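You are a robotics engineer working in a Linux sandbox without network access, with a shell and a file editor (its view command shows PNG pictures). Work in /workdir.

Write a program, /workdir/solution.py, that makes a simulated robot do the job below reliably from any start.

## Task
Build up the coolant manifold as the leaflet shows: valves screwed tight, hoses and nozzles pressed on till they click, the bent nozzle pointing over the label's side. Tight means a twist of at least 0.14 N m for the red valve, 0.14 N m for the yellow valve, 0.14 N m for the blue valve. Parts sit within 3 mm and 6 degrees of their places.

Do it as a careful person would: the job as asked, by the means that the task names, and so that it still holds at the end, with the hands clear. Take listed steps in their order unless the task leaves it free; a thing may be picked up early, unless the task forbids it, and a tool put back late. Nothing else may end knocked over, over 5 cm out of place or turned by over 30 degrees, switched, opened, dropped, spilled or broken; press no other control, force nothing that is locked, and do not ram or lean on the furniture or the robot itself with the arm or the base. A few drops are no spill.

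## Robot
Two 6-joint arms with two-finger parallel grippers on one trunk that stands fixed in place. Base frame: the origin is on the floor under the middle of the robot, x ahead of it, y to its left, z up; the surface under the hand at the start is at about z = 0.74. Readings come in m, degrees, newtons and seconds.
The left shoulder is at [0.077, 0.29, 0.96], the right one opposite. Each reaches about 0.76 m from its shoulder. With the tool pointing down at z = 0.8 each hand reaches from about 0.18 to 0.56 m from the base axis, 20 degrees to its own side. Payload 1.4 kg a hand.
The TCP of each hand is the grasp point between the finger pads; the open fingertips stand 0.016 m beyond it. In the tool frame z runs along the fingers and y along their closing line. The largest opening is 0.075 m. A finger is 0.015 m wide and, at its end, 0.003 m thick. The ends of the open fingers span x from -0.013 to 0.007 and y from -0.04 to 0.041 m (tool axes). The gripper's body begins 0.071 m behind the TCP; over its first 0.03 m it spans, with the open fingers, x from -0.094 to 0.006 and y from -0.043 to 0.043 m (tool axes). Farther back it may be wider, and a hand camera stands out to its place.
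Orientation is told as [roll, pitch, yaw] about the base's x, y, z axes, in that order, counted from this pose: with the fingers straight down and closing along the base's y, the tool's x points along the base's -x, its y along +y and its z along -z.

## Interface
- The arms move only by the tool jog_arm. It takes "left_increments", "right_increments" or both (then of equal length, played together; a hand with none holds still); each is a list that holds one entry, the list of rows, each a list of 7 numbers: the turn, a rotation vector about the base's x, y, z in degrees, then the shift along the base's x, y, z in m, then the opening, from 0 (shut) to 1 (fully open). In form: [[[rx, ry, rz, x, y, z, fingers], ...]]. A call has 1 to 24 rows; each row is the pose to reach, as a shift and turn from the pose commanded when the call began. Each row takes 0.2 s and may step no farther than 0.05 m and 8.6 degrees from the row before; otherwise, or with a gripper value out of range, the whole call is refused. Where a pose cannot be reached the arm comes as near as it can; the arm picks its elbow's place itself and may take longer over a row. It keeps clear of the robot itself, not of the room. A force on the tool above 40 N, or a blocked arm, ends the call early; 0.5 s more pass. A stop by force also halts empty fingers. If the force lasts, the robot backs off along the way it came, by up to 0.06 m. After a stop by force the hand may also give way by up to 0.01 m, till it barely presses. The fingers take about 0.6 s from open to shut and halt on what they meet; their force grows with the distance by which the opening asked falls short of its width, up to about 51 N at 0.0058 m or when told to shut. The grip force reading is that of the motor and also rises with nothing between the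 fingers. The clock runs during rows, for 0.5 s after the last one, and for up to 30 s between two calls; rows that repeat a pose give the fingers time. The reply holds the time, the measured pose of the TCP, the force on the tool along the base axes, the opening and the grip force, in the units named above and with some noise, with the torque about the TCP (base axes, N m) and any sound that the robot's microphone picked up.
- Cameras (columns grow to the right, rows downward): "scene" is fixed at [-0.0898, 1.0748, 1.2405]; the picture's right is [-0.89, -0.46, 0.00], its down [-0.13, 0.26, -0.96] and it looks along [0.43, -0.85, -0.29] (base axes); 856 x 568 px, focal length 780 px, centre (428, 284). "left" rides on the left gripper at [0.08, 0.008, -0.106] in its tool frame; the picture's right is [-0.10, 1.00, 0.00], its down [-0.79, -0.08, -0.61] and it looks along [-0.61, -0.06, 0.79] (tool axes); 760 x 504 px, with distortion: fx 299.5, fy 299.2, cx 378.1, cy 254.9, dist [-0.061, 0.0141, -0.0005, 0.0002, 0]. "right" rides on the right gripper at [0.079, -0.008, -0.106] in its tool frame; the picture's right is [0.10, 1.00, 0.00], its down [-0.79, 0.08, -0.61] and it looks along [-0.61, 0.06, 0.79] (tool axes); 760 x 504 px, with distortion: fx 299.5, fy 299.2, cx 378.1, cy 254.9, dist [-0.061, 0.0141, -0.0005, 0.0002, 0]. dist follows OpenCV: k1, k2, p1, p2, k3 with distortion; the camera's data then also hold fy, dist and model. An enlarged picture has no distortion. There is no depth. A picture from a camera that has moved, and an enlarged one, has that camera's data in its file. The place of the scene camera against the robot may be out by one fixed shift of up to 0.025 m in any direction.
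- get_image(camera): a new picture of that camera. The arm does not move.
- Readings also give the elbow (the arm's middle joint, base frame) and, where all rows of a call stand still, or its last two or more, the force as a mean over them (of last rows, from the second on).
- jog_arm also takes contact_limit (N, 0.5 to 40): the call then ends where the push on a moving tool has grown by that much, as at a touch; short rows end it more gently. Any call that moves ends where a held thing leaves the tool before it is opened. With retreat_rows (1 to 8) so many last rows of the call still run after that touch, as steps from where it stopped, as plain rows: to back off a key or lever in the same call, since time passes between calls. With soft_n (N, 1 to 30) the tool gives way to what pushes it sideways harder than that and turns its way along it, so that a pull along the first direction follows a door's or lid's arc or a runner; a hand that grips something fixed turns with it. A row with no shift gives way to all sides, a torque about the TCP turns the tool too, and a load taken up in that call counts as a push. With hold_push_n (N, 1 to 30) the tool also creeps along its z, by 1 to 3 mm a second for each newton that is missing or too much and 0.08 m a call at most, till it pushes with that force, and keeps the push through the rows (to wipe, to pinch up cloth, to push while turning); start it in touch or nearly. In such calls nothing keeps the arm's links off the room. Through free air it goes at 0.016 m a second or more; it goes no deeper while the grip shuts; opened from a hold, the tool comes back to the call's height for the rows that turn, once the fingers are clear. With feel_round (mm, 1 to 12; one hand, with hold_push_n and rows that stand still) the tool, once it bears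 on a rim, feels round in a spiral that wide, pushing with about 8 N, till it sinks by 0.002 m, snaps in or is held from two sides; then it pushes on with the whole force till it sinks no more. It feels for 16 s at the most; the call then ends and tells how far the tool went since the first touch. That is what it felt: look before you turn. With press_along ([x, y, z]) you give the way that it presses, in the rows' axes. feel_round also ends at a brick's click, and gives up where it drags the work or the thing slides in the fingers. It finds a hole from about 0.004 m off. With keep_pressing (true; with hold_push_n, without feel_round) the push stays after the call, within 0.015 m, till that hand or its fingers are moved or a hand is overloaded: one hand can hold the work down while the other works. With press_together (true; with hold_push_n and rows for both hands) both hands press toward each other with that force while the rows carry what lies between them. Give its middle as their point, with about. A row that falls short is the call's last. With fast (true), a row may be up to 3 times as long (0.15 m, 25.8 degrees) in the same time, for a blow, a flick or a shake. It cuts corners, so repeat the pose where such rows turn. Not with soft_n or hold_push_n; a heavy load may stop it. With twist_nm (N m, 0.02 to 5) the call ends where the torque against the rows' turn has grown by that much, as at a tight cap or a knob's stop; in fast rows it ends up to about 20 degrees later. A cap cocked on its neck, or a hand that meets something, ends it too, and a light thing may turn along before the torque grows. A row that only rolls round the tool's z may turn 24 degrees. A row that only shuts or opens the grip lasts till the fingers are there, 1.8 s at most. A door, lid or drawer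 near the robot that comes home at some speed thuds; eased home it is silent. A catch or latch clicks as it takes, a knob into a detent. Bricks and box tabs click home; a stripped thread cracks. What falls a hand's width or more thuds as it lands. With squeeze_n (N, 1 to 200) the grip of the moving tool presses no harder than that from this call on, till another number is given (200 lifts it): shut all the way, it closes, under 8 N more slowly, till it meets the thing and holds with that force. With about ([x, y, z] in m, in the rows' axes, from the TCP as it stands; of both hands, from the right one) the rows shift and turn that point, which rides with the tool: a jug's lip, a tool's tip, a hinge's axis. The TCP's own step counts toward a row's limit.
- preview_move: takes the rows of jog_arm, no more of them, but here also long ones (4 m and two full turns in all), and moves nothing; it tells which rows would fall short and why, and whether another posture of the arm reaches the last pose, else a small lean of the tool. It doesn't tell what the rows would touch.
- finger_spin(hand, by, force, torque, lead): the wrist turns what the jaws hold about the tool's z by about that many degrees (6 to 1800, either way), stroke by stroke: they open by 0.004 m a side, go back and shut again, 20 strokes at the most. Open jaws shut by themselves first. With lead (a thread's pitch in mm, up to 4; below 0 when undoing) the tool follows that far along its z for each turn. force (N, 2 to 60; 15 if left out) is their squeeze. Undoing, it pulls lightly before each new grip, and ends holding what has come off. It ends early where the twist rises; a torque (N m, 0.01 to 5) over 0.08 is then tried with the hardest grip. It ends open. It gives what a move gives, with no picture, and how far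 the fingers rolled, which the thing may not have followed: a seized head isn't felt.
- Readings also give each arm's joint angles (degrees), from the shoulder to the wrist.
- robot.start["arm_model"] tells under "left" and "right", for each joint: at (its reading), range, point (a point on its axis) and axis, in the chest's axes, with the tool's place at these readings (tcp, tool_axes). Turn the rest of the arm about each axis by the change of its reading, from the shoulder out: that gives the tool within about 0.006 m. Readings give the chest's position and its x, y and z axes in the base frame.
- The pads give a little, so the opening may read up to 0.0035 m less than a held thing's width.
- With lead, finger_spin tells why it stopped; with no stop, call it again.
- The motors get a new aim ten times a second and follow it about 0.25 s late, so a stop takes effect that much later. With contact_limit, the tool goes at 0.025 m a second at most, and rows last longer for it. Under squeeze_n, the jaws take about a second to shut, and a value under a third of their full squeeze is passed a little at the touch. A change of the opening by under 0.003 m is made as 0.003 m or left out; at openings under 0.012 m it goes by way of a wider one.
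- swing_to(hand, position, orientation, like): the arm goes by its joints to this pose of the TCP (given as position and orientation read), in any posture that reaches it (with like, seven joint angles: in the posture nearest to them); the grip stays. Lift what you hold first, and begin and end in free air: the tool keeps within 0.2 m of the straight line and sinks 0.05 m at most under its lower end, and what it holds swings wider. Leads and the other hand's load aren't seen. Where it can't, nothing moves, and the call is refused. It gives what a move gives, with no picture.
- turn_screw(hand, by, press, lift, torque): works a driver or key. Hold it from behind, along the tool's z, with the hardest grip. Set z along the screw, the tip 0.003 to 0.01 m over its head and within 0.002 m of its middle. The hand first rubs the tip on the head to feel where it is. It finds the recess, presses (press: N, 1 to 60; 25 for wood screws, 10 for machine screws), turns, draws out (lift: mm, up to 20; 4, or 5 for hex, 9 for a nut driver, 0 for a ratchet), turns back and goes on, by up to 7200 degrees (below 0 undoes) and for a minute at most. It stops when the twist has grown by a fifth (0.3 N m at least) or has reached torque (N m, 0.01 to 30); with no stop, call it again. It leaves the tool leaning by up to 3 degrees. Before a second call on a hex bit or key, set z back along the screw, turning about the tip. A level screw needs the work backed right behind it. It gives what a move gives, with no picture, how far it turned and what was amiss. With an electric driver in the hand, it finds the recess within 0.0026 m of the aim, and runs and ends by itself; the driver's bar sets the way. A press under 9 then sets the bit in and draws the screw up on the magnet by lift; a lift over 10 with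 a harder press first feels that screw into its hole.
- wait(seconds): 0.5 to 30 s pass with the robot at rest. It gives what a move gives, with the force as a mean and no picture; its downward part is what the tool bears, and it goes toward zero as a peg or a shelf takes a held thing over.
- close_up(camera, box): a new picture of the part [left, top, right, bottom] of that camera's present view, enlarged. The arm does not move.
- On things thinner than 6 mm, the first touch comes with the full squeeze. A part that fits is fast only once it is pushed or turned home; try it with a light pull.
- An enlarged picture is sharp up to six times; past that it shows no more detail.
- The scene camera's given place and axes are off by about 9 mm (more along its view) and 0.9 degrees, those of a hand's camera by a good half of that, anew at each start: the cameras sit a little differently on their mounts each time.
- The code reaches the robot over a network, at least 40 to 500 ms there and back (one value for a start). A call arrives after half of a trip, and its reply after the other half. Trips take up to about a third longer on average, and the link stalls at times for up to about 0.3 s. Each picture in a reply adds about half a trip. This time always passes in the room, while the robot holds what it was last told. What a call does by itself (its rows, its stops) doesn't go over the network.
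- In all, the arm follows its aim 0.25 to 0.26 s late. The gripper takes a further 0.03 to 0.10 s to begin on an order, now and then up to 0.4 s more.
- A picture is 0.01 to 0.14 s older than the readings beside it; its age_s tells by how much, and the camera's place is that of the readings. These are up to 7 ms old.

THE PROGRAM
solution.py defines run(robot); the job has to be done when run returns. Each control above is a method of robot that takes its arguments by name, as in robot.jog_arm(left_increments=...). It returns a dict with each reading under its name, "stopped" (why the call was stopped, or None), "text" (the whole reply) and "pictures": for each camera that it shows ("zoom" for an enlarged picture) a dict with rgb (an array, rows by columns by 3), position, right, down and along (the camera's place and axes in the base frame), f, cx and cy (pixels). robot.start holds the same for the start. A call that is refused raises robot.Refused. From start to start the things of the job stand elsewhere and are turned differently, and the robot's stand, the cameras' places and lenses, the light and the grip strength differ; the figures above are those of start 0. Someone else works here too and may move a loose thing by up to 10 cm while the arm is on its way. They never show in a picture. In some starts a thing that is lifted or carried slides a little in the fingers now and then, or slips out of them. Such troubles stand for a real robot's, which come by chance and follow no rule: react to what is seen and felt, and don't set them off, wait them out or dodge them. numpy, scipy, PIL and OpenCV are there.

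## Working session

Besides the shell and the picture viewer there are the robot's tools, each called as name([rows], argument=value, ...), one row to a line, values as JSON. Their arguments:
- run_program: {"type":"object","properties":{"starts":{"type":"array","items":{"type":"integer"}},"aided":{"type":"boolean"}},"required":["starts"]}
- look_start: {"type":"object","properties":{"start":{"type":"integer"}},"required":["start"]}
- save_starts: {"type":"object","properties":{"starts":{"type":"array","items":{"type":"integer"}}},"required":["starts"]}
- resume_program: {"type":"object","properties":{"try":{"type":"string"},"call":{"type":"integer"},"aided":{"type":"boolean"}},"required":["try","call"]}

Start 0 reads:
time: 0.0
left_position: [0.3028, 0.1392, 1.0128]
left_orientation: [-0.6, -0.5, -0.8]
left_force: [-0.6, 0.0, 0.1]
left_torque: [0.03, 0.0, 0.02]
left_finger_gap: 0.075
left_gripper_force: 0.0
left_joint angles: [29.2, 12.3, 0.0, 83.4, 83.5, 89.7, 28.4]
left_elbow: [0.126, 0.2631, 1.218]
right_position: [0.3214, -0.0864, 0.9739]
right_orientation: [1.4, -0.8, 1.0]
right_force: [-0.9, 0.4, 0.4]
right_torque: [0.01, -0.01, 0.0]
right_finger_gap: 0.075
right_gripper_force: 0.0
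right_joint angles: [34.8, 21.1, 0.0, 80.7, 76.8, 89.3, 33.7]
right_elbow: [0.1549, -0.2341, 1.2059]
chest position: [-0.0001, 0.0, 0.96]
chest axes: [[1.0, 0.0, 0.0], [0.0, 1.0, 0.0], [0.0, 0.0, 1.0]]
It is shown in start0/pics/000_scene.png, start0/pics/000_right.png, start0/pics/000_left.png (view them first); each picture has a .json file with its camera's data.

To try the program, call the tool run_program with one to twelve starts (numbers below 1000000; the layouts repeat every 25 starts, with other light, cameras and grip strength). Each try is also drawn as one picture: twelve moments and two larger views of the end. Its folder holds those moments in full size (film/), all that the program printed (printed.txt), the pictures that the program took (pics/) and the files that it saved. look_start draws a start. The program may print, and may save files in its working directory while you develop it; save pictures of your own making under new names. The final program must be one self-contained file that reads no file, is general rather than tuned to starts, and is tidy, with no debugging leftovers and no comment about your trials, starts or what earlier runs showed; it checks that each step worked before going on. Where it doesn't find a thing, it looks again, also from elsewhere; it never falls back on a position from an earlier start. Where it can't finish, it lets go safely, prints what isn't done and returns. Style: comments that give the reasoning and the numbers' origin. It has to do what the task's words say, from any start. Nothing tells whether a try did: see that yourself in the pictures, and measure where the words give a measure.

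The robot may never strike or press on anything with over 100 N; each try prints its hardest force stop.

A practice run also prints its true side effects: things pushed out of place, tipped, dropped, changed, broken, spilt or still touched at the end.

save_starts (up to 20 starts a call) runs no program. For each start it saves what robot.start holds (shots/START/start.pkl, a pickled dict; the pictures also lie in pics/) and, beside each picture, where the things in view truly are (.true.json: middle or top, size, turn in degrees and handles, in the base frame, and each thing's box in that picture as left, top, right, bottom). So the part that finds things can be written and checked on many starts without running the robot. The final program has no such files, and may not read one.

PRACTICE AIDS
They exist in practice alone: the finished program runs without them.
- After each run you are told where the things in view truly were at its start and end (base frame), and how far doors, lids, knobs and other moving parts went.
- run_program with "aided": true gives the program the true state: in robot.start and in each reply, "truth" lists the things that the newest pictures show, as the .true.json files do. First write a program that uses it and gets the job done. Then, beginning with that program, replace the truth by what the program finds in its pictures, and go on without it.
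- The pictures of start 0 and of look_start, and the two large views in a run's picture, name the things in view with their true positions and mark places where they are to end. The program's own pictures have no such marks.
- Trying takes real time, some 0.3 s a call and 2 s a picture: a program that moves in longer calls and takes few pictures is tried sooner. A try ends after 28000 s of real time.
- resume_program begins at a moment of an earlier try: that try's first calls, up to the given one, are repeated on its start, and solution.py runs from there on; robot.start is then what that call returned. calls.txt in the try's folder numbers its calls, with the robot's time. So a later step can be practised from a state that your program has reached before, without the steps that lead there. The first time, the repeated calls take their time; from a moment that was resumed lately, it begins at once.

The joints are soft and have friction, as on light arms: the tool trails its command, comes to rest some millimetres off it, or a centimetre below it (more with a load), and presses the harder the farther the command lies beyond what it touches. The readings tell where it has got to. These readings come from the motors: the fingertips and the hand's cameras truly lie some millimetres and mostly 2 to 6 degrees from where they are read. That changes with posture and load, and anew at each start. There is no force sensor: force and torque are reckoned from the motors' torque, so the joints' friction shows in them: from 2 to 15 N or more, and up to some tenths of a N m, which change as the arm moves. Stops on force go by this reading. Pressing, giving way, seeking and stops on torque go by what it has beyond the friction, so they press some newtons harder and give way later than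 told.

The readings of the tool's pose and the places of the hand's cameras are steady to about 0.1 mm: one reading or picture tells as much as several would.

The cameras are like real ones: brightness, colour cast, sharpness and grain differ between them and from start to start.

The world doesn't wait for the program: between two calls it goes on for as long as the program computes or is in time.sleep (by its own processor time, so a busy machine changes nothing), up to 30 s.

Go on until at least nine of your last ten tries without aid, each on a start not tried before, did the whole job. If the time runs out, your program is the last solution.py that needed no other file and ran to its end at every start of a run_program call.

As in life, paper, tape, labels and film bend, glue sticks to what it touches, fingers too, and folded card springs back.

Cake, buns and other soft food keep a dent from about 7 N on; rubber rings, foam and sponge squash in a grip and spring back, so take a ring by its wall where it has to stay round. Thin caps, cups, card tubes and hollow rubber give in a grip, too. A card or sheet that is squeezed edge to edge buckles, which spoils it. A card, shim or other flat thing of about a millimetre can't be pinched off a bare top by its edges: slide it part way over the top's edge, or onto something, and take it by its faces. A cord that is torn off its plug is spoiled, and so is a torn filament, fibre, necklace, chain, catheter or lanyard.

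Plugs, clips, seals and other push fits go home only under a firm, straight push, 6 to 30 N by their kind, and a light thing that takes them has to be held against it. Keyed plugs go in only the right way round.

```bash
cd /workdir; ls -laR . | head -50; nproc; free -g; python3 -c "import cv2, numpy, scipy; print(cv2.__version__, numpy.__version__, scipy.__version__)"; for f in start0/pics/*.json; do echo $f; cat $f; echo; done
```

```text
.:
total 16
drwxr-xr-x  4 agent agent 4096 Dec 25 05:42 .
drwxr-xr-x 22 root  root  4096 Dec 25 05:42 ..
drwxr-xr-x  2 agent agent 4096 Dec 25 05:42 pics
drwxr-xr-x  3 agent agent 4096 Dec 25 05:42 start0

./pics:
total 8
drwxr-xr-x 2 agent agent 4096 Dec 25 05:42 .
drwxr-xr-x 4 agent agent 4096 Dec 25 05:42 ..

./start0:
total 12
drwxr-xr-x 3 agent agent 4096 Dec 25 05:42 .
drwxr-xr-x 4 agent agent 4096 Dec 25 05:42 ..
drwxr-xr-x 2 agent agent 4096 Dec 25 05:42 pics

./start0/pics:
total 1576
drwxr-xr-x 2 agent agent   4096 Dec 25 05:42 .
drwxr-xr-x 3 agent agent   4096 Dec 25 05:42 ..
-rw-r--r-- 1 agent agent    277 Jan  1  1970 000_left.json
-rw-r--r-- 1 agent agent 442333 Jan  1  1970 000_left.png
-rw-r--r-- 1 agent agent    277 Jan  1  1970 000_right.json
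-rw-r--r-- 1 agent agent 453588 Jan  1  1970 000_right.png
-rw-r--r-- 1 agent agent    199 Jan  1  1970 000_scene.json
-rw-r--r-- 1 agent agent 695085 Jan  1  1970 000_scene.png
2
               total        used        free      shared  buff/cache   available
Mem:               3           0           3           0           0           3
Swap:              0           0           0
4.12.0 2.3.5 1.16.1
start0/pics/000_left.json
{"position": [0.2225, 0.151, 1.1181], "right": [0.1129, 0.9936, -0.0097], "down": [0.7802, -0.0826, 0.6201], "along": [0.6152, -0.0776, -0.7845], "f": 299.5, "cx": 378.1, "cy": 254.9, "fy": 299.2, "dist": [-0.061, 0.0141, -0.0005, 0.0002, 0], "model": "radial", "age_s": 0.042}
start0/pics/000_right.json
{"position": [0.2407, -0.0989, 1.0784], "right": [-0.1142, 0.9932, 0.0226], "down": [0.7775, 0.0752, 0.6243], "along": [0.6183, 0.0889, -0.7808], "f": 299.5, "cx": 378.1, "cy": 254.9, "fy": 299.2, "dist": [-0.061, 0.0141, -0.0005, 0.0002, 0], "model": "radial", "age_s": 0.048}
start0/pics/000_scene.json
{"position": [-0.0898, 1.0748, 1.2405], "right": [-0.8905, -0.455, 0.0], "down": [-0.1336, 0.2615, -0.9559], "along": [0.4349, -0.8513, -0.2936], "f": 780.3, "cx": 428.0, "cy": 284.0, "age_s": 0.072}
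```

View /workdir/start0/pics/000_scene.png

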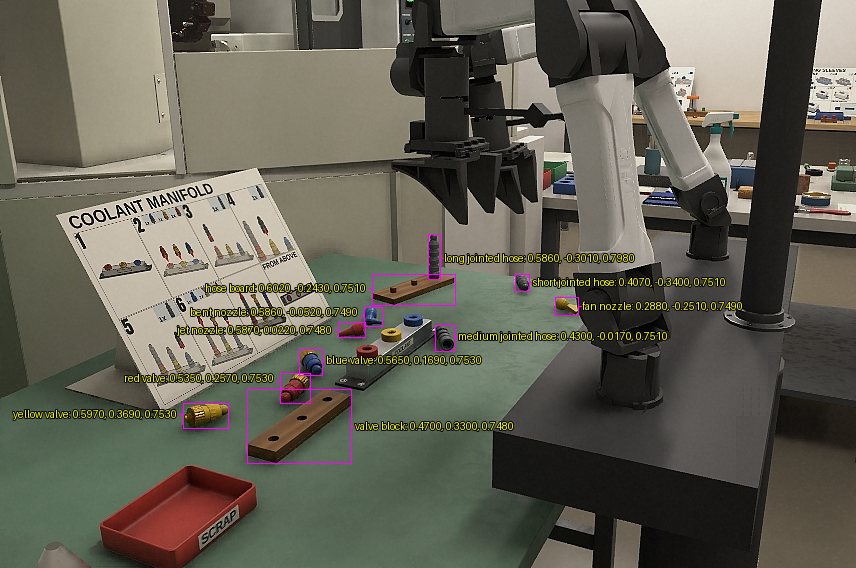

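View /workdir/start0/pics/000_right.png

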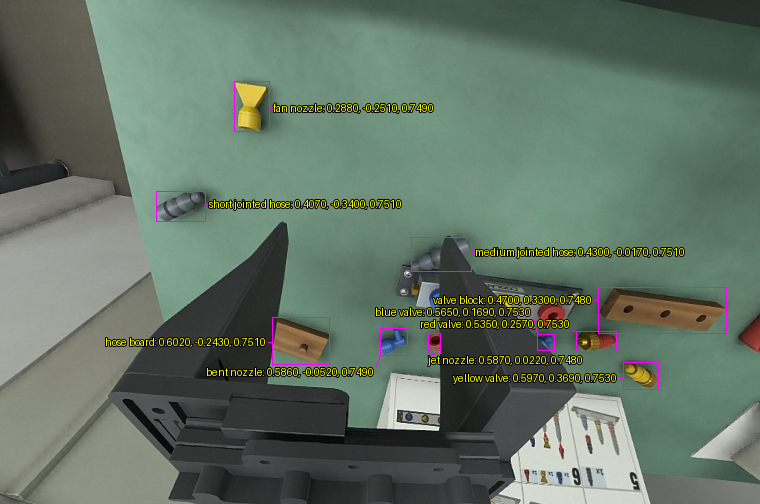

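View /workdir/start0/pics/000_left.png

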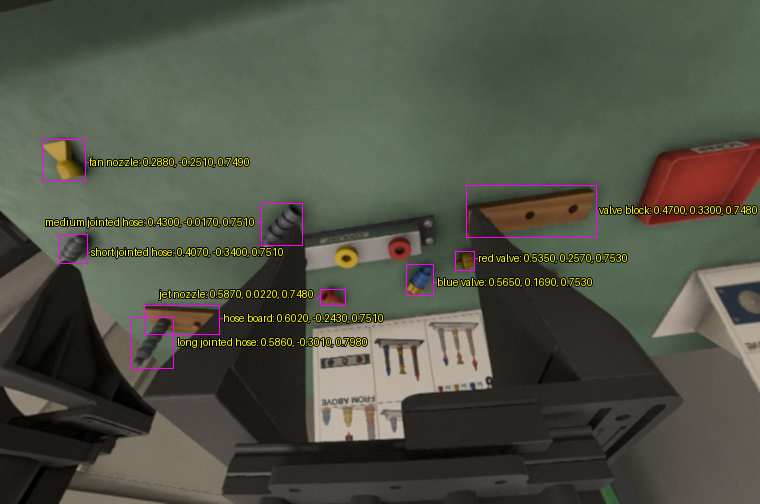

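save_starts(starts=[0,1,2,3,4,5,6,7,8,9,10,11,12,13,14,15,16,17,18,19])

```text
shots/0: start.pkl, pics/000_scene.true.json, pics/000_right.true.json, pics/000_left.true.json
shots/1: start.pkl, pics/000_scene.true.json, pics/000_right.true.json, pics/000_left.true.json
shots/2: start.pkl, pics/000_scene.true.json, pics/000_right.true.json, pics/000_left.true.json
shots/3: start.pkl, pics/000_scene.true.json, pics/000_right.true.json, pics/000_left.true.json
shots/4: start.pkl, pics/000_scene.true.json, pics/000_right.true.json, pics/000_left.true.json
shots/5: start.pkl, pics/000_scene.true.json, pics/000_right.true.json, pics/000_left.true.json
shots/6: start.pkl, pics/000_scene.true.json, pics/000_right.true.json, pics/000_left.true.json
shots/7: start.pkl, pics/000_scene.true.json, pics/000_right.true.json, pics/000_left.true.json
shots/8: start.pkl, pics/000_scene.true.json, pics/000_right.true.json, pics/000_left.true.json
shots/9: start.pkl, pics/000_scene.true.json, pics/000_right.true.json, pics/000_left.true.json
shots/10: start.pkl, pics/000_scene.true.json, pics/000_right.true.json, pics/000_left.true.json
shots/11: start.pkl, pics/000_scene.true.json, pics/000_right.true.json, pics/000_left.true.json
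shots/12: start.pkl, pics/000_scene.true.json, pics/000_right.true.json, pics/000_left.true.json
shots/13: start.pkl, pics/000_scene.true.json, pics/000_right.true.json, pics/000_left.true.json
shots/14: start.pkl, pics/000_scene.true.json, pics/000_right.true.json, pics/000_left.true.json
shots/15: start.pkl, pics/000_scene.true.json, pics/000_right.true.json, pics/000_left.true.json
shots/16: start.pkl, pics/000_scene.true.json, pics/000_right.true.json, pics/000_left.true.json
shots/17: start.pkl, pics/000_scene.true.json, pics/000_right.true.json, pics/000_left.true.json
shots/18: start.pkl, pics/000_scene.true.json, pics/000_right.true.json, pics/000_left.true.json
shots/19: start.pkl, pics/000_scene.true.json, pics/000_right.true.json, pics/000_left.true.json
```

look_start(start=1)

```text
time: 0.0
left_position: [0.2986, 0.3919, 0.9652]
left_orientation: [0.5, 2.3, 0.8]
left_force: [-1.3, -0.4, -0.3]
left_torque: [0.02, 0.03, -0.01]
left_finger_gap: 0.075
left_gripper_force: 0.0
left_joint angles: [-17.4, 7.5, 0.0, 100.4, 74.2, 91.2, -16.6]
left_elbow: [0.112, 0.3159, 1.2221]
right_position: [0.2761, -0.2852, 0.9952]
right_orientation: [0.0, -0.8, 0.4]
right_force: [0.2, 0.4, -0.1]
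right_torque: [-0.04, 0.02, -0.04]
right_finger_gap: 0.075
right_gripper_force: 0.1
right_joint angles: [3.3, -3.1, 0.0, 104.0, 78.3, 90.0, 2.9]
right_elbow: [0.0659, -0.3001, 1.2239]
chest position: [0.0002, -0.0, 0.96]
chest axes: [[1.0, 0.0, 0.0], [0.0, 1.0, 0.0], [0.0, 0.0, 1.0]]
pictures: runs/002_start1/pics/000_scene.png, runs/002_start1/pics/000_right.png, runs/002_start1/pics/000_left.png
```

save_starts(starts=[20,21,22,23,24,25,26,27,28,29,30,31,32,33,34,35,36,37,38,39])

```text
shots/20: start.pkl, pics/000_scene.true.json, pics/000_right.true.json, pics/000_left.true.json
shots/21: start.pkl, pics/000_scene.true.json, pics/000_right.true.json, pics/000_left.true.json
shots/22: start.pkl, pics/000_scene.true.json, pics/000_right.true.json, pics/000_left.true.json
shots/23: start.pkl, pics/000_scene.true.json, pics/000_right.true.json, pics/000_left.true.json
shots/24: start.pkl, pics/000_scene.true.json, pics/000_right.true.json, pics/000_left.true.json
shots/25: start.pkl, pics/000_scene.true.json, pics/000_right.true.json, pics/000_left.true.json
shots/26: start.pkl, pics/000_scene.true.json, pics/000_right.true.json, pics/000_left.true.json
shots/27: start.pkl, pics/000_scene.true.json, pics/000_right.true.json, pics/000_left.true.json
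shots/28: start.pkl, pics/000_scene.true.json, pics/000_right.true.json, pics/000_left.true.json
shots/29: start.pkl, pics/000_scene.true.json, pics/000_right.true.json, pics/000_left.true.json
shots/30: start.pkl, pics/000_scene.true.json, pics/000_right.true.json, pics/000_left.true.json
shots/31: start.pkl, pics/000_scene.true.json, pics/000_right.true.json, pics/000_left.true.json
shots/32: start.pkl, pics/000_scene.true.json, pics/000_right.true.json, pics/000_left.true.json
shots/33: start.pkl, pics/000_scene.true.json, pics/000_right.true.json, pics/000_left.true.json
shots/34: start.pkl, pics/000_scene.true.json, pics/000_right.true.json, pics/000_left.true.json
shots/35: start.pkl, pics/000_scene.true.json, pics/000_right.true.json, pics/000_left.true.json
shots/36: start.pkl, pics/000_scene.true.json, pics/000_right.true.json, pics/000_left.true.json
shots/37: start.pkl, pics/000_scene.true.json, pics/000_right.true.json, pics/000_left.true.json
shots/38: start.pkl, pics/000_scene.true.json, pics/000_right.true.json, pics/000_left.true.json
shots/39: start.pkl, pics/000_scene.true.json, pics/000_right.true.json, pics/000_left.true.json
```

```bash
cd /workdir; ls shots/0 shots/0/pics; cat shots/0/pics/000_scene.true.json; echo; python3 -c "
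import pickle
d=pickle.load(open('shots/0/start.pkl','rb'))
for k,v in d.items():
    if k=='pictures': print({a:{x:(y.shape if hasattr(y,'shape') else y) for x,y in b.items()} for a,b in v.items()})
    else: print(k, repr(v))
"
```

```text
shots/0:
pics
start.pkl

shots/0/pics:
000_left.json
000_left.png
000_left.true.json
000_right.json
000_right.png
000_right.true.json
000_scene.json
000_scene.png
000_scene.true.json
{"time_s": 0.0, "things": [{"name": "red valve", "centre": [0.535, 0.257, 0.753], "size": [0.028, 0.028, 0.061], "yaw": -179.0, "tilt": 97, "foot_top_z": [0.73, 0.776], "box": [280, 373, 310, 403]}, {"name": "long jointed hose", "centre": [0.586, -0.301, 0.798], "size": [0.022, 0.022, 0.092], "yaw": -105.0, "tilt": 0, "foot_top_z": [0.752, 0.844], "box": [428, 234, 440, 279]}, {"name": "jet nozzle", "centre": [0.587, 0.022, 0.748], "size": [0.022, 0.022, 0.045], "yaw": -7.0, "tilt": 104, "foot_top_z": [0.73, 0.767], "box": [338, 322, 365, 337]}, {"name": "yellow valve", "centre": [0.597, 0.369, 0.753], "size": [0.028, 0.028, 0.061], "yaw": -52.0, "tilt": 97, "foot_top_z": [0.733, 0.773], "box": [183, 403, 228, 428]}, {"name": "short jointed hose", "centre": [0.407, -0.34, 0.751], "size": [0.022, 0.022, 0.06], "yaw": -60.0, "tilt": 90, "foot_top_z": [0.74, 0.762], "box": [515, 274, 529, 291]}, {"name": "fan nozzle", "centre": [0.288, -0.251, 0.749], "size": [0.032, 0.022, 0.043], "yaw": -90.0, "tilt": 104, "foot_top_z": [0.733, 0.765], "box": [555, 297, 578, 315]}, {"name": "blue valve", "centre": [0.565, 0.169, 0.753], "size": [0.028, 0.028, 0.061], "yaw": 63.0, "tilt": 97, "foot_top_z": [0.73, 0.776], "box": [299, 349, 322, 375]}, {"name": "medium jointed hose", "centre": [0.43, -0.017, 0.751], "size": [0.022, 0.022, 0.076], "yaw": -55.0, "tilt": 90, "foot_top_z":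 [0.74, 0.762], "box": [435, 325, 454, 351]}, {"name": "bent nozzle", "centre": [0.586, -0.052, 0.749], "size": [0.022, 0.033, 0.038], "yaw": 165.0, "tilt": 100, "foot_top_z": [0.731, 0.766], "box": [364, 307, 382, 326]}, {"name": "valve block", "centre": [0.47, 0.33, 0.748], "size": [0.17, 0.044, 0.016], "yaw": -90.0, "tilt": 0, "foot_top_z": [0.74, 0.756], "box": [247, 389, 351, 463]}, {"name": "hose board", "centre": [0.602, -0.243, 0.751], "size": [0.18, 0.06, 0.023], "yaw": -105.0, "tilt": 0, "foot_top_z": [0.74, 0.763], "box": [372, 274, 455, 305]}]}
stopped None
text 'time: 0.0\nleft_position: [0.3028, 0.1392, 1.0128]\nleft_orientation: [-0.6, -0.5, -0.8]\nleft_force: [-0.6, 0.0, 0.1]\nleft_torque: [0.03, 0.0, 0.02]\nleft_finger_gap: 0.075\nleft_gripper_force: 0.0\nleft_joint angles: [29.2, 12.3, 0.0, 83.4, 83.5, 89.7, 28.4]\nleft_elbow: [0.126, 0.2631, 1.218]\nright_position: [0.3214, -0.0864, 0.9739]\nright_orientation: [1.4, -0.8, 1.0]\nright_force: [-0.9, 0.4, 0.4]\nright_torque: [0.01, -0.01, 0.0]\nright_finger_gap: 0.075\nright_gripper_force: 0.0\nright_joint angles: [34.8, 21.1, 0.0, 80.7, 76.8, 89.3, 33.7]\nright_elbow: [0.1549, -0.2341, 1.2059]\nchest position: [-0.0001, 0.0, 0.96]\nchest axes: [[1.0, 0.0, 0.0], [0.0, 1.0, 0.0], [0.0, 0.0, 1.0]]'
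time 0.0
left_position [0.3028, 0.1392, 1.0128]
left_orientation [-0.6, -0.5, -0.8]
left_force [-0.6, 0.0, 0.1]
left_torque [0.03, 0.0, 0.02]
left_finger_gap 0.075
left_gripper_force 0.0
left_joint angles [29.2, 12.3, 0.0, 83.4, 83.5, 89.7, 28.4]
left_elbow [0.126, 0.2631, 1.218]
right_position [0.3214, -0.0864, 0.9739]
right_orientation [1.4, -0.8, 1.0]
right_force [-0.9, 0.4, 0.4]
right_torque [0.01, -0.01, 0.0]
right_finger_gap 0.075
right_gripper_force 0.0
right_joint angles [34.8, 21.1, 0.0, 80.7, 76.8, 89.3, 33.7]
right_elbow [0.1549, -0.2341, 1.2059]
chest position [-0.0001, 0.0, 0.96]
chest axes [[1.0, 0.0, 0.0], [0.0, 1.0, 0.0], [0.0, 0.0, 1.0]]
{'scene': {'position': (3,), 'right': (3,), 'down': (3,), 'along': (3,), 'f': 780.3, 'cx': 428.0, 'cy': 284.0, 'age_s': 0.072, 'rgb': (568, 856, 3)}, 'right': {'position': (3,), 'right': (3,), 'down': (3,), 'along': (3,), 'f': 299.5, 'cx': 378.1, 'cy': 254.9, 'fy': 299.2, 'dist': (5,), 'model': 'radial', 'age_s': 0.048, 'rgb': (504, 760, 3)}, 'left': {'position': (3,), 'right': (3,), 'down': (3,), 'along': (3,), 'f': 299.5, 'cx': 378.1, 'cy': 254.9, 'fy': 299.2, 'dist': (5,), 'model': 'radial', 'age_s': 0.042, 'rgb': (504, 760, 3)}}
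arm_model {'left': {'at': [29.22, 12.27, 0.0, 83.42, 83.54, 89.69, 28.4], 'range': [[-148.0, 173.0], [-88.0, 118.0], [0.0, 0.0], [2.0, 175.0], [-88.0, 88.0], [2.0, 178.0], [-118.0, 118.0]], 'point': [[0.06, 0.3, -0.0409], [0.0774, 0.2902, 0.0], [0.0774, 0.2902, 0.0], [0.1264, 0.2628, 0.258], [0.3444, 0.1409, 0.2933], [0.3797, 0.1211, 0.2199], [0.3456, 0.14, 0.184]], 'axis': [[0.0, 0.0, -1.0], [0.4882, 0.8727, 0.0], [0.0, 0.0, 0.0], [0.4882, 0.8727, 0.0], [0.4882, 0.8727, 0.0], [0.8726, -0.4882, 0.0133], [-0.0089, 0.0113, 0.9999]], 'slides': [False, False, False, False, False, False, False], 'tcp': [0.3027, 0.1392, 0.0527], 'tool_axes': [[-0.9999, 0.0143, -0.0091], [0.0144, 0.9998, -0.0111], [0.0089, -0.0113, -0.9999]]}, 'right': {'at': [34.75, 21.13, 0.0, 80.7, 76.77, 89.29, 33.75], 'range': [[-148.0, 173.0], [-88.0, 118.0], [0.0, 0.0], [2.0, 175.0], [-88.0, 88.0], [2.0, 178.0], [-118.0, 118.0]], 'point': [[0.06, -0.3, -0.0409], [0.0764, -0.2886, 0.0], [0.0764, -0.2886, 0.0], [0.1546, -0.2343, 0.2462], [0.3617, -0.0906, 0.2547], [0.3957, -0.0671, 0.1817], [0.3637, -0.0887, 0.1454]], 'axis': [[0.0, 0.0, 1.0], [-0.5701, 0.8216, 0.0], [0.0, 0.0, 0.0], [-0.5701, 0.8216, 0.0], [-0.5701, 0.8216, 0.0], [-0.8214, -0.5699, -0.0244], [0.0129, 0.0241, -0.9996]], 'slides': [False, False, False, False, False, False, False], 'tcp': [0.3214, -0.0864, 0.0139], 'tool_axes': [[-0.9998, -0.0176, -0.0133], [-0.0179, 0.9996, 0.0239], [0.0129, 0.0241, -0.9996]]}}
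```

View /workdir/runs/002_start1/pics/000_scene.png

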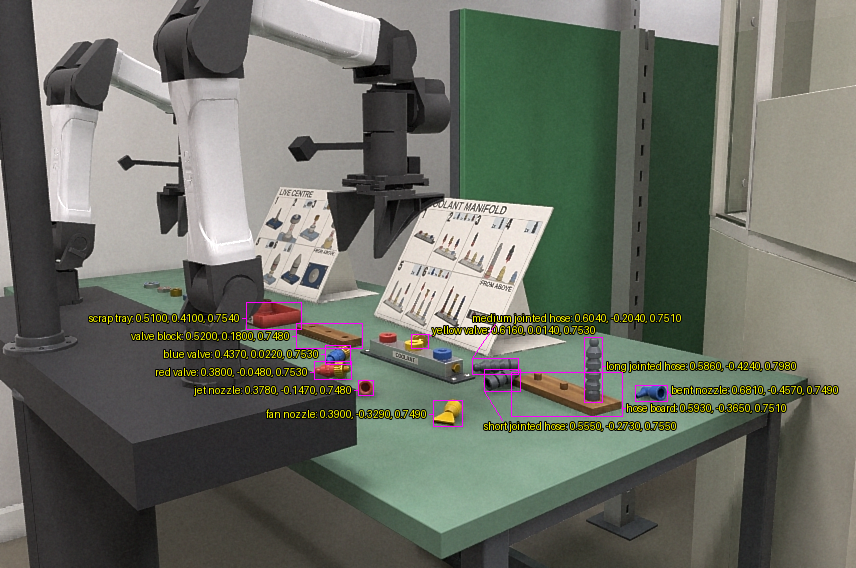

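```bash
mkdir -p /workdir/dev; cd /workdir; cat > dev/lay.py <<'EOF'
import json,pickle,glob,numpy as np
def truth(s):
    T={}
    for c in ['scene','left','right']:
        for t in json.load(open(f'/workdir/shots/{s}/pics/000_{c}.true.json'))['things']:
            T.setdefault(t['name'],t)
    return T
if __name__=='__main__':
    names=set()
    for s in range(40): names|=set(truth(s))
    print(names)
    import matplotlib
EOF
python3 dev/lay.py; python3 - <<'EOF'
import sys; sys.path.insert(0,'/workdir/dev')
from lay import *
N=['red valve','yellow valve','blue valve','long jointed hose','medium jointed hose','short jointed hose','jet nozzle','fan nozzle','bent nozzle']
for s in list(range(25))+[25,26]:
    T=truth(s); d=pickle.load(open(f'/workdir/shots/{s}/start.pkl','rb'))
    print(s,' | '.join('%.2f,%.2f t%d'%(T[n]['centre'][0],T[n]['centre'][1],T[n]['tilt']) if n in T else '---' for n in N), np.round(d['pictures']['scene']['position'],2))
EOF
pip list 2>/dev/null | head -50; which gcc g++ cc
```

```text
{'cone head', 'bent nozzle', 'jet nozzle', 'blue valve', 'red valve', 'fan nozzle', 'scrap tray', 'leaflet', 'yellow valve', 'short jointed hose', 'long jointed hose', 'hose board', 'rusty bearing', 'valve block', 'medium jointed hose'}
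0 0.54,0.26 t97 | 0.60,0.37 t97 | 0.56,0.17 t97 | 0.59,-0.30 t0 | 0.43,-0.02 t90 | 0.41,-0.34 t90 | 0.59,0.02 t104 | 0.29,-0.25 t104 | 0.59,-0.05 t100 [-0.09  1.07  1.24]
1 0.38,-0.05 t97 | 0.62,0.01 t97 | 0.44,0.02 t97 | 0.59,-0.42 t0 | 0.60,-0.20 t90 | 0.56,-0.27 t81 | 0.38,-0.15 t104 | 0.39,-0.33 t104 | 0.68,-0.46 t100 [-0.31 -1.12  1.13]
2 0.33,0.25 t97 | 0.45,0.36 t97 | 0.47,0.04 t97 | 0.64,-0.34 t0 | 0.66,-0.10 t90 | 0.45,-0.28 t90 | 0.45,-0.06 t104 | 0.48,-0.39 t104 | 0.45,0.14 t100 [ 0.16 -0.82  1.19]
3 0.39,0.17 t97 | 0.33,0.34 t97 | 0.54,0.40 t97 | 0.59,-0.27 t0 | 0.41,-0.01 t90 | 0.43,-0.33 t90 | 0.57,-0.08 t104 | 0.55,0.04 t104 | 0.34,0.09 t100 [0.01 0.78 1.09]
4 0.62,-0.20 t97 | 0.58,0.01 t96 | 0.36,0.17 t97 | 0.64,-0.41 t0 | 0.68,-0.38 t76 | 0.45,-0.01 t90 | 0.54,-0.29 t104 | 0.51,-0.49 t104 | 0.46,-0.13 t100 [ 0.15 -0.94  1.1 ]
5 0.39,0.05 t97 | 0.38,0.18 t97 | 0.38,-0.07 t97 | 0.60,-0.40 t0 | 0.56,-0.46 t90 | 0.49,-0.28 t90 | 0.56,-0.19 t104 | 0.70,-0.33 t104 | 0.59,-0.10 t100 [0.15 1.   1.11]
6 0.54,0.26 t97 | 0.39,-0.04 t97 | 0.34,0.37 t97 | 0.53,-0.28 t0 | 0.39,-0.20 t90 | 0.42,-0.34 t90 | 0.61,-0.02 t104 | 0.64,-0.19 t104 | 0.55,0.03 t100 [0.24 0.84 1.18]
7 0.57,0.35 t97 | 0.39,0.02 t97 | 0.47,0.12 t97 | 0.61,-0.33 t0 | 0.43,-0.45 t90 | 0.40,-0.03 t90 | 0.58,0.05 t104 | 0.45,-0.23 t104 | 0.37,-0.33 t100 [ 0.31 -0.9   1.05]
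8 0.58,0.25 t97 | 0.54,-0.04 t97 | 0.52,0.09 t97 | 0.56,-0.32 t0 | 0.45,-0.44 t90 | 0.65,-0.37 t90 | 0.37,-0.04 t104 | 0.60,-0.12 t104 | 0.41,-0.27 t100 [0.07 1.   1.36]
9 0.48,0.08 t97 | 0.59,0.27 t97 | 0.45,-0.03 t97 | 0.53,-0.40 t0 | 0.47,-0.13 t90 | 0.43,-0.20 t90 | 0.72,-0.26 t104 | 0.61,-0.18 t104 | 0.42,-0.12 t100 [ 0.07 -0.74  1.12]
10 0.54,0.15 t97 | 0.53,-0.07 t97 | 0.32,0.05 t97 | 0.57,-0.40 t0 | 0.44,-0.30 t90 | 0.41,0.05 t90 | 0.75,-0.21 t104 | 0.59,-0.16 t104 | 0.57,-0.01 t100 [-0.7  -2.46  1.67]
11 0.40,0.26 t97 | 0.56,0.09 t97 | 0.62,0.16 t97 | 0.56,-0.51 t0 | 0.56,-0.26 t90 | 0.36,-0.29 t90 | 0.42,-0.05 t104 | 0.28,-0.50 t104 | 0.36,-0.19 t100 [0.18 0.67 1.2 ]
12 0.33,0.06 t97 | 0.61,0.30 t97 | 0.59,0.13 t97 | 0.58,-0.36 t0 | 0.57,-0.02 t90 | 0.44,0.04 t90 | 0.68,-0.26 t104 | 0.51,-0.47 t104 | 0.41,-0.15 t100 [-0.09 -0.79  1.12]
13 0.50,0.05 t90 | 0.44,-0.05 t97 | 0.63,0.17 t97 | 0.59,-0.41 t0 | 0.74,-0.33 t90 | 0.52,-0.13 t90 | 0.45,-0.20 t104 | 0.70,-0.37 t104 | 0.48,-0.31 t100 [0.1  0.93 1.27]
14 0.54,0.20 t97 | 0.55,0.10 t97 | 0.37,0.15 t97 | 0.57,-0.30 t0 | 0.56,-0.42 t90 | 0.62,-0.07 t90 | 0.38,-0.16 t104 | 0.43,-0.01 t104 | 0.50,-0.20 t100 [-0.55 -1.91  1.29]
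15 0.32,0.24 t97 | 0.59,-0.13 t97 | 0.38,0.10 t97 | 0.61,-0.34 t0 | 0.38,-0.06 t90 | 0.58,-0.04 t90 | 0.46,-0.33 t104 | 0.58,-0.42 t104 | 0.62,0.06 t100 [ 0.08 -0.9   1.07]
16 0.60,0.19 t97 | 0.59,0.29 t97 | 0.38,0.10 t97 | 0.58,-0.39 t0 | 0.72,-0.36 t90 | 0.41,-0.18 t90 | 0.28,-0.21 t104 | 0.59,-0.17 t104 | 0.42,-0.42 t100 [ 0.29 -0.93  1.2 ]
17 0.58,-0.09 t97 | 0.56,-0.20 t97 | 0.55,0.15 t97 | 0.57,-0.45 t0 | 0.49,-0.39 t103 | 0.66,-0.29 t90 | 0.68,-0.55 t104 | 0.45,-0.32 t104 | 0.30,-0.21 t100 [-0.12 -1.24  1.19]
18 0.57,0.15 t97 | 0.61,0.35 t80 | 0.37,0.17 t97 | 0.58,-0.26 t0 | 0.48,-0.33 t90 | 0.56,0.09 t90 | 0.57,-0.34 t104 | 0.39,-0.04 t104 | 0.60,0.01 t100 [ 0.06 -0.76  1.19]
19 0.40,0.09 t97 | 0.60,-0.18 t97 | 0.54,0.31 t106 | 0.57,-0.38 t0 | 0.70,-0.28 t90 | 0.47,-0.01 t90 | 0.35,-0.14 t104 | 0.81,-0.25 t104 | 0.38,-0.41 t100 [0.12 0.72 1.11]
20 0.49,0.23 t97 | 0.41,0.07 t97 | 0.55,0.27 t97 | 0.55,-0.27 t0 | 0.62,-0.30 t90 | 0.59,0.04 t90 | 0.48,-0.23 t104 | 0.37,-0.06 t104 | 0.41,-0.22 t100 [0.   0.61 1.11]
21 0.54,0.20 t97 | 0.56,-0.04 t97 | 0.41,0.25 t97 | 0.56,-0.40 t0 | 0.51,-0.24 t90 | 0.57,0.06 t90 | 0.68,-0.26 t104 | 0.58,-0.16 t104 | 0.40,0.05 t100 [-0.09  0.94  1.12]
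22 0.57,0.15 t97 | 0.36,-0.03 t97 | 0.57,0.27 t97 | 0.66,-0.28 t0 | 0.53,0.01 t90 | 0.38,0.06 t90 | 0.41,-0.19 t104 | 0.43,0.08 t98 | 0.39,0.18 t100 [0.31 0.78 1.1 ]
23 0.43,0.17 t97 | 0.56,0.09 t97 | 0.33,0.12 t97 | 0.68,-0.09 t0 | 0.43,0.09 t90 | 0.55,0.03 t90 | 0.73,-0.23 t104 | 0.37,-0.13 t104 | 0.35,0.03 t100 [0.12 1.34 1.36]
24 0.57,0.27 t97 | 0.35,0.00 t97 | 0.39,0.17 t97 | 0.57,-0.27 t0 | 0.47,-0.34 t90 | 0.48,-0.13 t98 | 0.26,-0.14 t104 | 0.67,-0.27 t104 | 0.56,-0.39 t100 [0.34 0.78 1.19]
25 0.54,0.26 t97 | 0.60,0.37 t97 | 0.56,0.17 t97 | 0.59,-0.30 t0 | 0.43,-0.02 t90 | 0.41,-0.34 t90 | 0.59,0.02 t104 | 0.29,-0.25 t104 | 0.59,-0.05 t100 [0.32 0.85 1.11]
26 0.38,-0.05 t97 | 0.62,0.01 t97 | 0.44,0.02 t97 | 0.59,-0.42 t0 | 0.60,-0.20 t90 | 0.56,-0.27 t81 | 0.38,-0.15 t104 | 0.39,-0.33 t104 | 0.68,-0.46 t100 [-0.15 -0.77  1.19]Traceback (most recent call last):
  File "/workdir/dev/lay.py", line 12, in <module>
    import matplotlib
ModuleNotFoundError: No module named 'matplotlib'
which: no gcc in (/usr/local/sbin:/usr/local/bin:/usr/sbin:/usr/bin:/sbin:/bin)
which: no g++ in (/usr/local/sbin:/usr/local/bin:/usr/sbin:/usr/bin:/sbin:/bin)
which: no cc in (/usr/local/sbin:/usr/local/bin:/usr/sbin:/usr/bin:/sbin:/bin)
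```

```bash
cd /workdir; cat > solution.py <<'EOF'
import numpy as np
from PIL import Image
def run(robot):
    print([k for k in dir(robot) if not k.startswith('_')])
    def cu(cam,box,name):
        r=robot.close_up(camera=cam,box=box)
        p=r['pictures']['zoom']
        print(name,{k:(v.shape if k=='rgb' else v) for k,v in p.items()}, r.get('time'))
        print(r['text'])
    cu('scene',[40,160,360,420],'leaflet')
    cu('scene',[50,190,220,310],'leaflet1')
    cu('scene',[170,165,320,290],'leaflet2')
    cu('scene',[90,280,260,410],'leaflet3')
    cu('scene',[210,245,350,360],'leaflet4')
    cu('scene',[320,290,460,400],'manifold')
    cu('scene',[170,340,340,450],'valves')
    cu('scene',[360,225,500,320],'board')
    cu('left',[300,215,460,320],'manifoldL')
    cu('right',[190,70,310,150],'fan')
    cu('right',[120,165,240,245],'short')
EOF
```

```text
(no output)
```

run_program(starts=[0], aided=true)

```text
start 0: the program ran to its end; ended at 7 s after 11 calls; force stops 0; side effects: none; picture: runs/004_start0/film.png
truly, at the start (base frame, m): red valve middle [0.535, 0.257, 0.753], turned -179.0 degrees; long jointed hose middle [0.586, -0.301, 0.798], turned -105.0 degrees; jet nozzle middle [0.587, 0.022, 0.748], turned -7.0 degrees; yellow valve middle [0.597, 0.369, 0.753], turned -52.0 degrees; short jointed hose middle [0.407, -0.34, 0.751], turned -60.0 degrees; fan nozzle middle [0.288, -0.251, 0.749], turned -90.0 degrees; blue valve middle [0.565, 0.169, 0.753], turned 63.0 degrees; medium jointed hose middle [0.43, -0.017, 0.751], turned -55.0 degrees; bent nozzle middle [0.586, -0.052, 0.749], turned 165.0 degrees; valve block middle [0.47, 0.33, 0.748], turned -90.0 degrees; hose board middle [0.602, -0.243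, 0.751], turned -105.0 degrees
truly, at the end (base frame, m): red valve middle [0.535, 0.257, 0.753], turned -179.0 degrees; long jointed hose middle [0.586, -0.301, 0.798], turned -105.0 degrees; jet nozzle middle [0.587, 0.022, 0.748], turned -7.0 degrees; yellow valve middle [0.597, 0.369, 0.753], turned -52.0 degrees; short jointed hose middle [0.407, -0.34, 0.751], turned -60.0 degrees; fan nozzle middle [0.288, -0.251, 0.749], turned -90.0 degrees; blue valve middle [0.565, 0.169, 0.753], turned 63.0 degrees; medium jointed hose middle [0.43, -0.017, 0.751], turned -55.0 degrees; bent nozzle middle [0.586, -0.052, 0.749], turned 165.0 degrees; valve block middle [0.47, 0.33, 0.748], turned -90.0 degrees; hose board middle [0.602, -0.243, 0.751], turned -105.0 degrees
8,  1.2405]), 'right': array([-0.8905, -0.455 ,  0.    ]), 'down': array([-0.1336,  0.2615, -0.9559]), 'along': array([ 0.4349, -0.8513, -0.2936]), 'f': 3409.2, 'cx': 1533.4, 'cy': 17.5, 'age_s': 0.092, 'rgb': (568, 856, 3)} None
4.37 times; it has an f, cx and cy of its own
leaflet4 {'position': array([-0.0898,  1.0748,  1.2405]), 'right': array([-0.8905, -0.455 ,  0.    ]), 'down': array([-0.1336,  0.2615, -0.9559]), 'along': array([ 0.4349, -0.8513, -0.2936]), 'f': 3853.9, 'cx': 1159.0, 'cy': 192.6, 'age_s': 0.094, 'rgb': (568, 856, 3)} None
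4.94 times; it has an f, cx and cy of its own
manifold {'position': array([-0.0898,  1.0748,  1.2405]), 'right': array([-0.8905, -0.455 ,  0.    ]), 'down': array([-0.1336,  0.2615, -0.9559]), 'along': array([ 0.4349, -0.8513, -0.2936]), 'f': 4029.1, 'cx': 624.2, 'cy': -31.0, 'age_s': 0.073, 'rgb': (568, 856, 3)} None
5.16 times; it has an f, cx and cy of its own
valves {'position': array([-0.0898,  1.0748,  1.2405]), 'right': array([-0.8905, -0.455 ,  0.    ]), 'down': array([-0.1336,  0.2615, -0.9559]), 'along': array([ 0.4349, -0.8513, -0.2936]), 'f': 3929.0, 'cx': 1299.1, 'cy': -274.9, 'age_s': 0.065, 'rgb': (568, 856, 3)} None
5.04 times; it has an f, cx and cy of its own
board {'position': array([-0.0898,  1.0748,  1.2405]), 'right': array([-0.8905, -0.455 ,  0.    ]), 'down': array([-0.1336,  0.2615, -0.9559]), 'along': array([ 0.4349, -0.8513, -0.2936]), 'f': 4665.3, 'cx': 416.0, 'cy': 352.8, 'age_s': 0.077, 'rgb': (568, 856, 3)} None
5.98 times; it has an f, cx and cy of its own
manifoldL {'position': array([0.2225, 0.1509, 1.118 ]), 'right': array([ 0.1133,  0.9935, -0.01  ]), 'down': array([ 0.78  , -0.0827,  0.6203]), 'along': array([ 0.6154, -0.0781, -0.7843]), 'f': 1411.7, 'cx': 371.0, 'cy': 192.1, 'age_s': 0.039, 'rgb': (505, 760, 3)} None
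4.71 times; it has an f, cx and cy of its own
fan {'position': array([ 0.2406, -0.0988,  1.0785]), 'right': array([-0.1148,  0.9931,  0.0226]), 'down': array([0.7774, 0.0757, 0.6244]), 'along': array([ 0.6183,  0.0893, -0.7808]), 'f': 1739.9, 'cx': 1149.8, 'cy': 1120.7, 'age_s': 0.03, 'rgb': (505, 760, 3)} None
5.81 times; it has an f, cx and cy of its own
short {'position': array([ 0.2406, -0.0988,  1.0785]), 'right': array([-0.1148,  0.9931,  0.0226]), 'down': array([0.7774, 0.0757, 0.6244]), 'along': array([ 0.6183,  0.0893, -0.7808]), 'f': 1750.1, 'cx': 1577.6, 'cy': 556.0, 'age_s': 0.052, 'rgb': (505, 760, 3)} None
5.84 times; it has an f, cx and cy of its own
```

```bash
cd /workdir; ls runs/004_start0 runs/004_start0/*/; head -3 runs/004_start0/printed.txt | cut -c1-600; cat runs/004_start0/calls.txt
```

```text
runs/004_start0:
calls.txt
film
film.png
pics
printed.txt
solution.py

runs/004_start0/film/:
00_0s.png
01_0s.png
02_0s.png
03_5s.png
04_5s.png
05_5s.png
06_5s.png
07_5s.png
08_5s.png
09_7s.png
10_7s.png
11_7s.png

runs/004_start0/pics/:
000_left.json
000_left.png
000_right.json
000_right.png
000_scene.json
000_scene.png
001_zoom.json
001_zoom.png
002_zoom.json
002_zoom.png
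003_zoom.json
003_zoom.png
004_zoom.json
004_zoom.png
005_zoom.json
005_zoom.png
006_zoom.json
006_zoom.png
007_zoom.json
007_zoom.png
008_zoom.json
008_zoom.png
009_zoom.json
009_zoom.png
011_zoom.json
011_zoom.png
012_zoom.json
012_zoom.png
['Refused', 'start']
leaflet {'position': array([-0.0898,  1.0748,  1.2405]), 'right': array([-0.8905, -0.455 ,  0.    ]), 'down': array([-0.1336,  0.2615, -0.9559]), 'along': array([ 0.4349, -0.8513, -0.2936]), 'f': 1704.6, 'cx': 926.1, 'cy': 270.9, 'age_s': 0.036, 'rgb': (568, 856, 3)} None
2.18 times; it has an f, cx and cy of its own
1 0.2 s close_up
2 0.9 s close_up
3 1.5 s close_up
4 2.1 s close_up
5 2.7 s close_up
6 3.4 s close_up
7 4.0 s close_up
8 4.6 s close_up
9 5.2 s close_up
10 5.8 s close_up
11 6.5 s close_up
```

View /workdir/runs/004_start0/film.png

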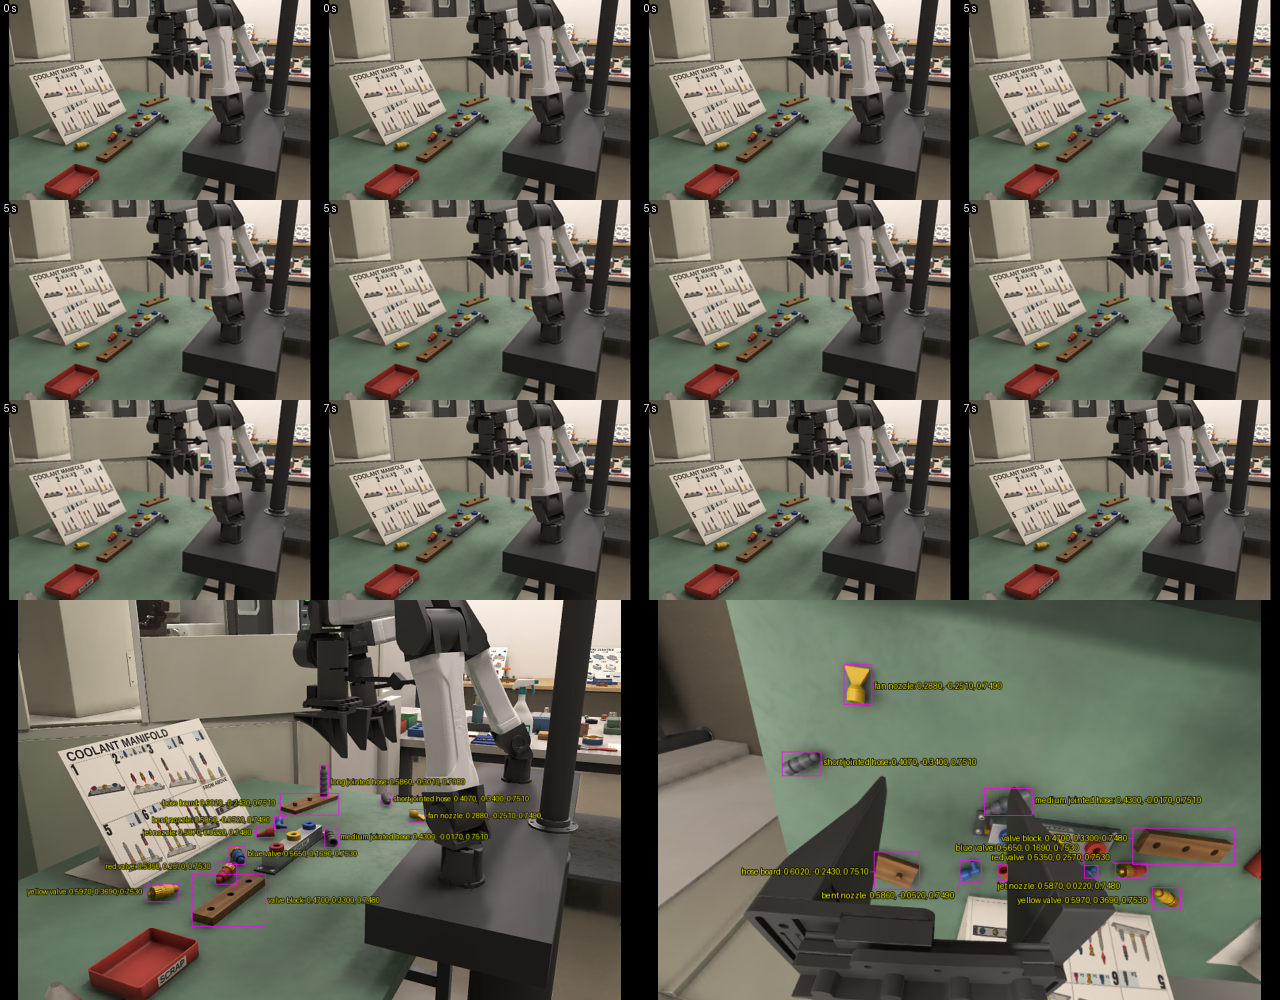

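```bash
cd /workdir; cat > dev/mont.py <<'EOF'
import sys, numpy as np
from PIL import Image, ImageDraw
def mont(files,out,cols=2,w=640,crop=None,rot=False):
    ims=[]
    for f in files:
        im=Image.open(f).convert('RGB') if isinstance(f,str) else Image.fromarray(f)
        if crop: im=im.crop(crop)
        if rot: im=im.rotate(180)
        im=im.resize((w,int(im.height*w/im.width)),Image.LANCZOS)
        if isinstance(f,str): ImageDraw.Draw(im).text((3,3),'/'.join(f.split('/')[-3:]).replace('/pics',''),fill=(255,255,0))
        ims.append(im)
    h=max(i.height for i in ims); rows=(len(ims)+cols-1)//cols
    M=Image.new('RGB',(w*cols,h*rows))
    for k,i in enumerate(ims): M.paste(i,((k%cols)*w,(k//cols)*h))
    M.save(out)
if __name__=='__main__':
    a=sys.argv[1:]
    crop=None
    if a[0].startswith('crop='): crop=tuple(int(x) for x in a.pop(0)[5:].split(','))
    mont(a[2:],'/tmp/m.png',int(a[0]),int(a[1]),crop)
EOF
cd runs/004_start0/pics; python3 /workdir/dev/mont.py 2 760 002_zoom.png 003_zoom.png 004_zoom.png 005_zoom.png; cp /tmp/m.png /tmp/m1.png; python3 /workdir/dev/mont.py 2 700 006_zoom.png 007_zoom.png 008_zoom.png 009_zoom.png 011_zoom.png 012_zoom.png
```

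```text
(no output)
```

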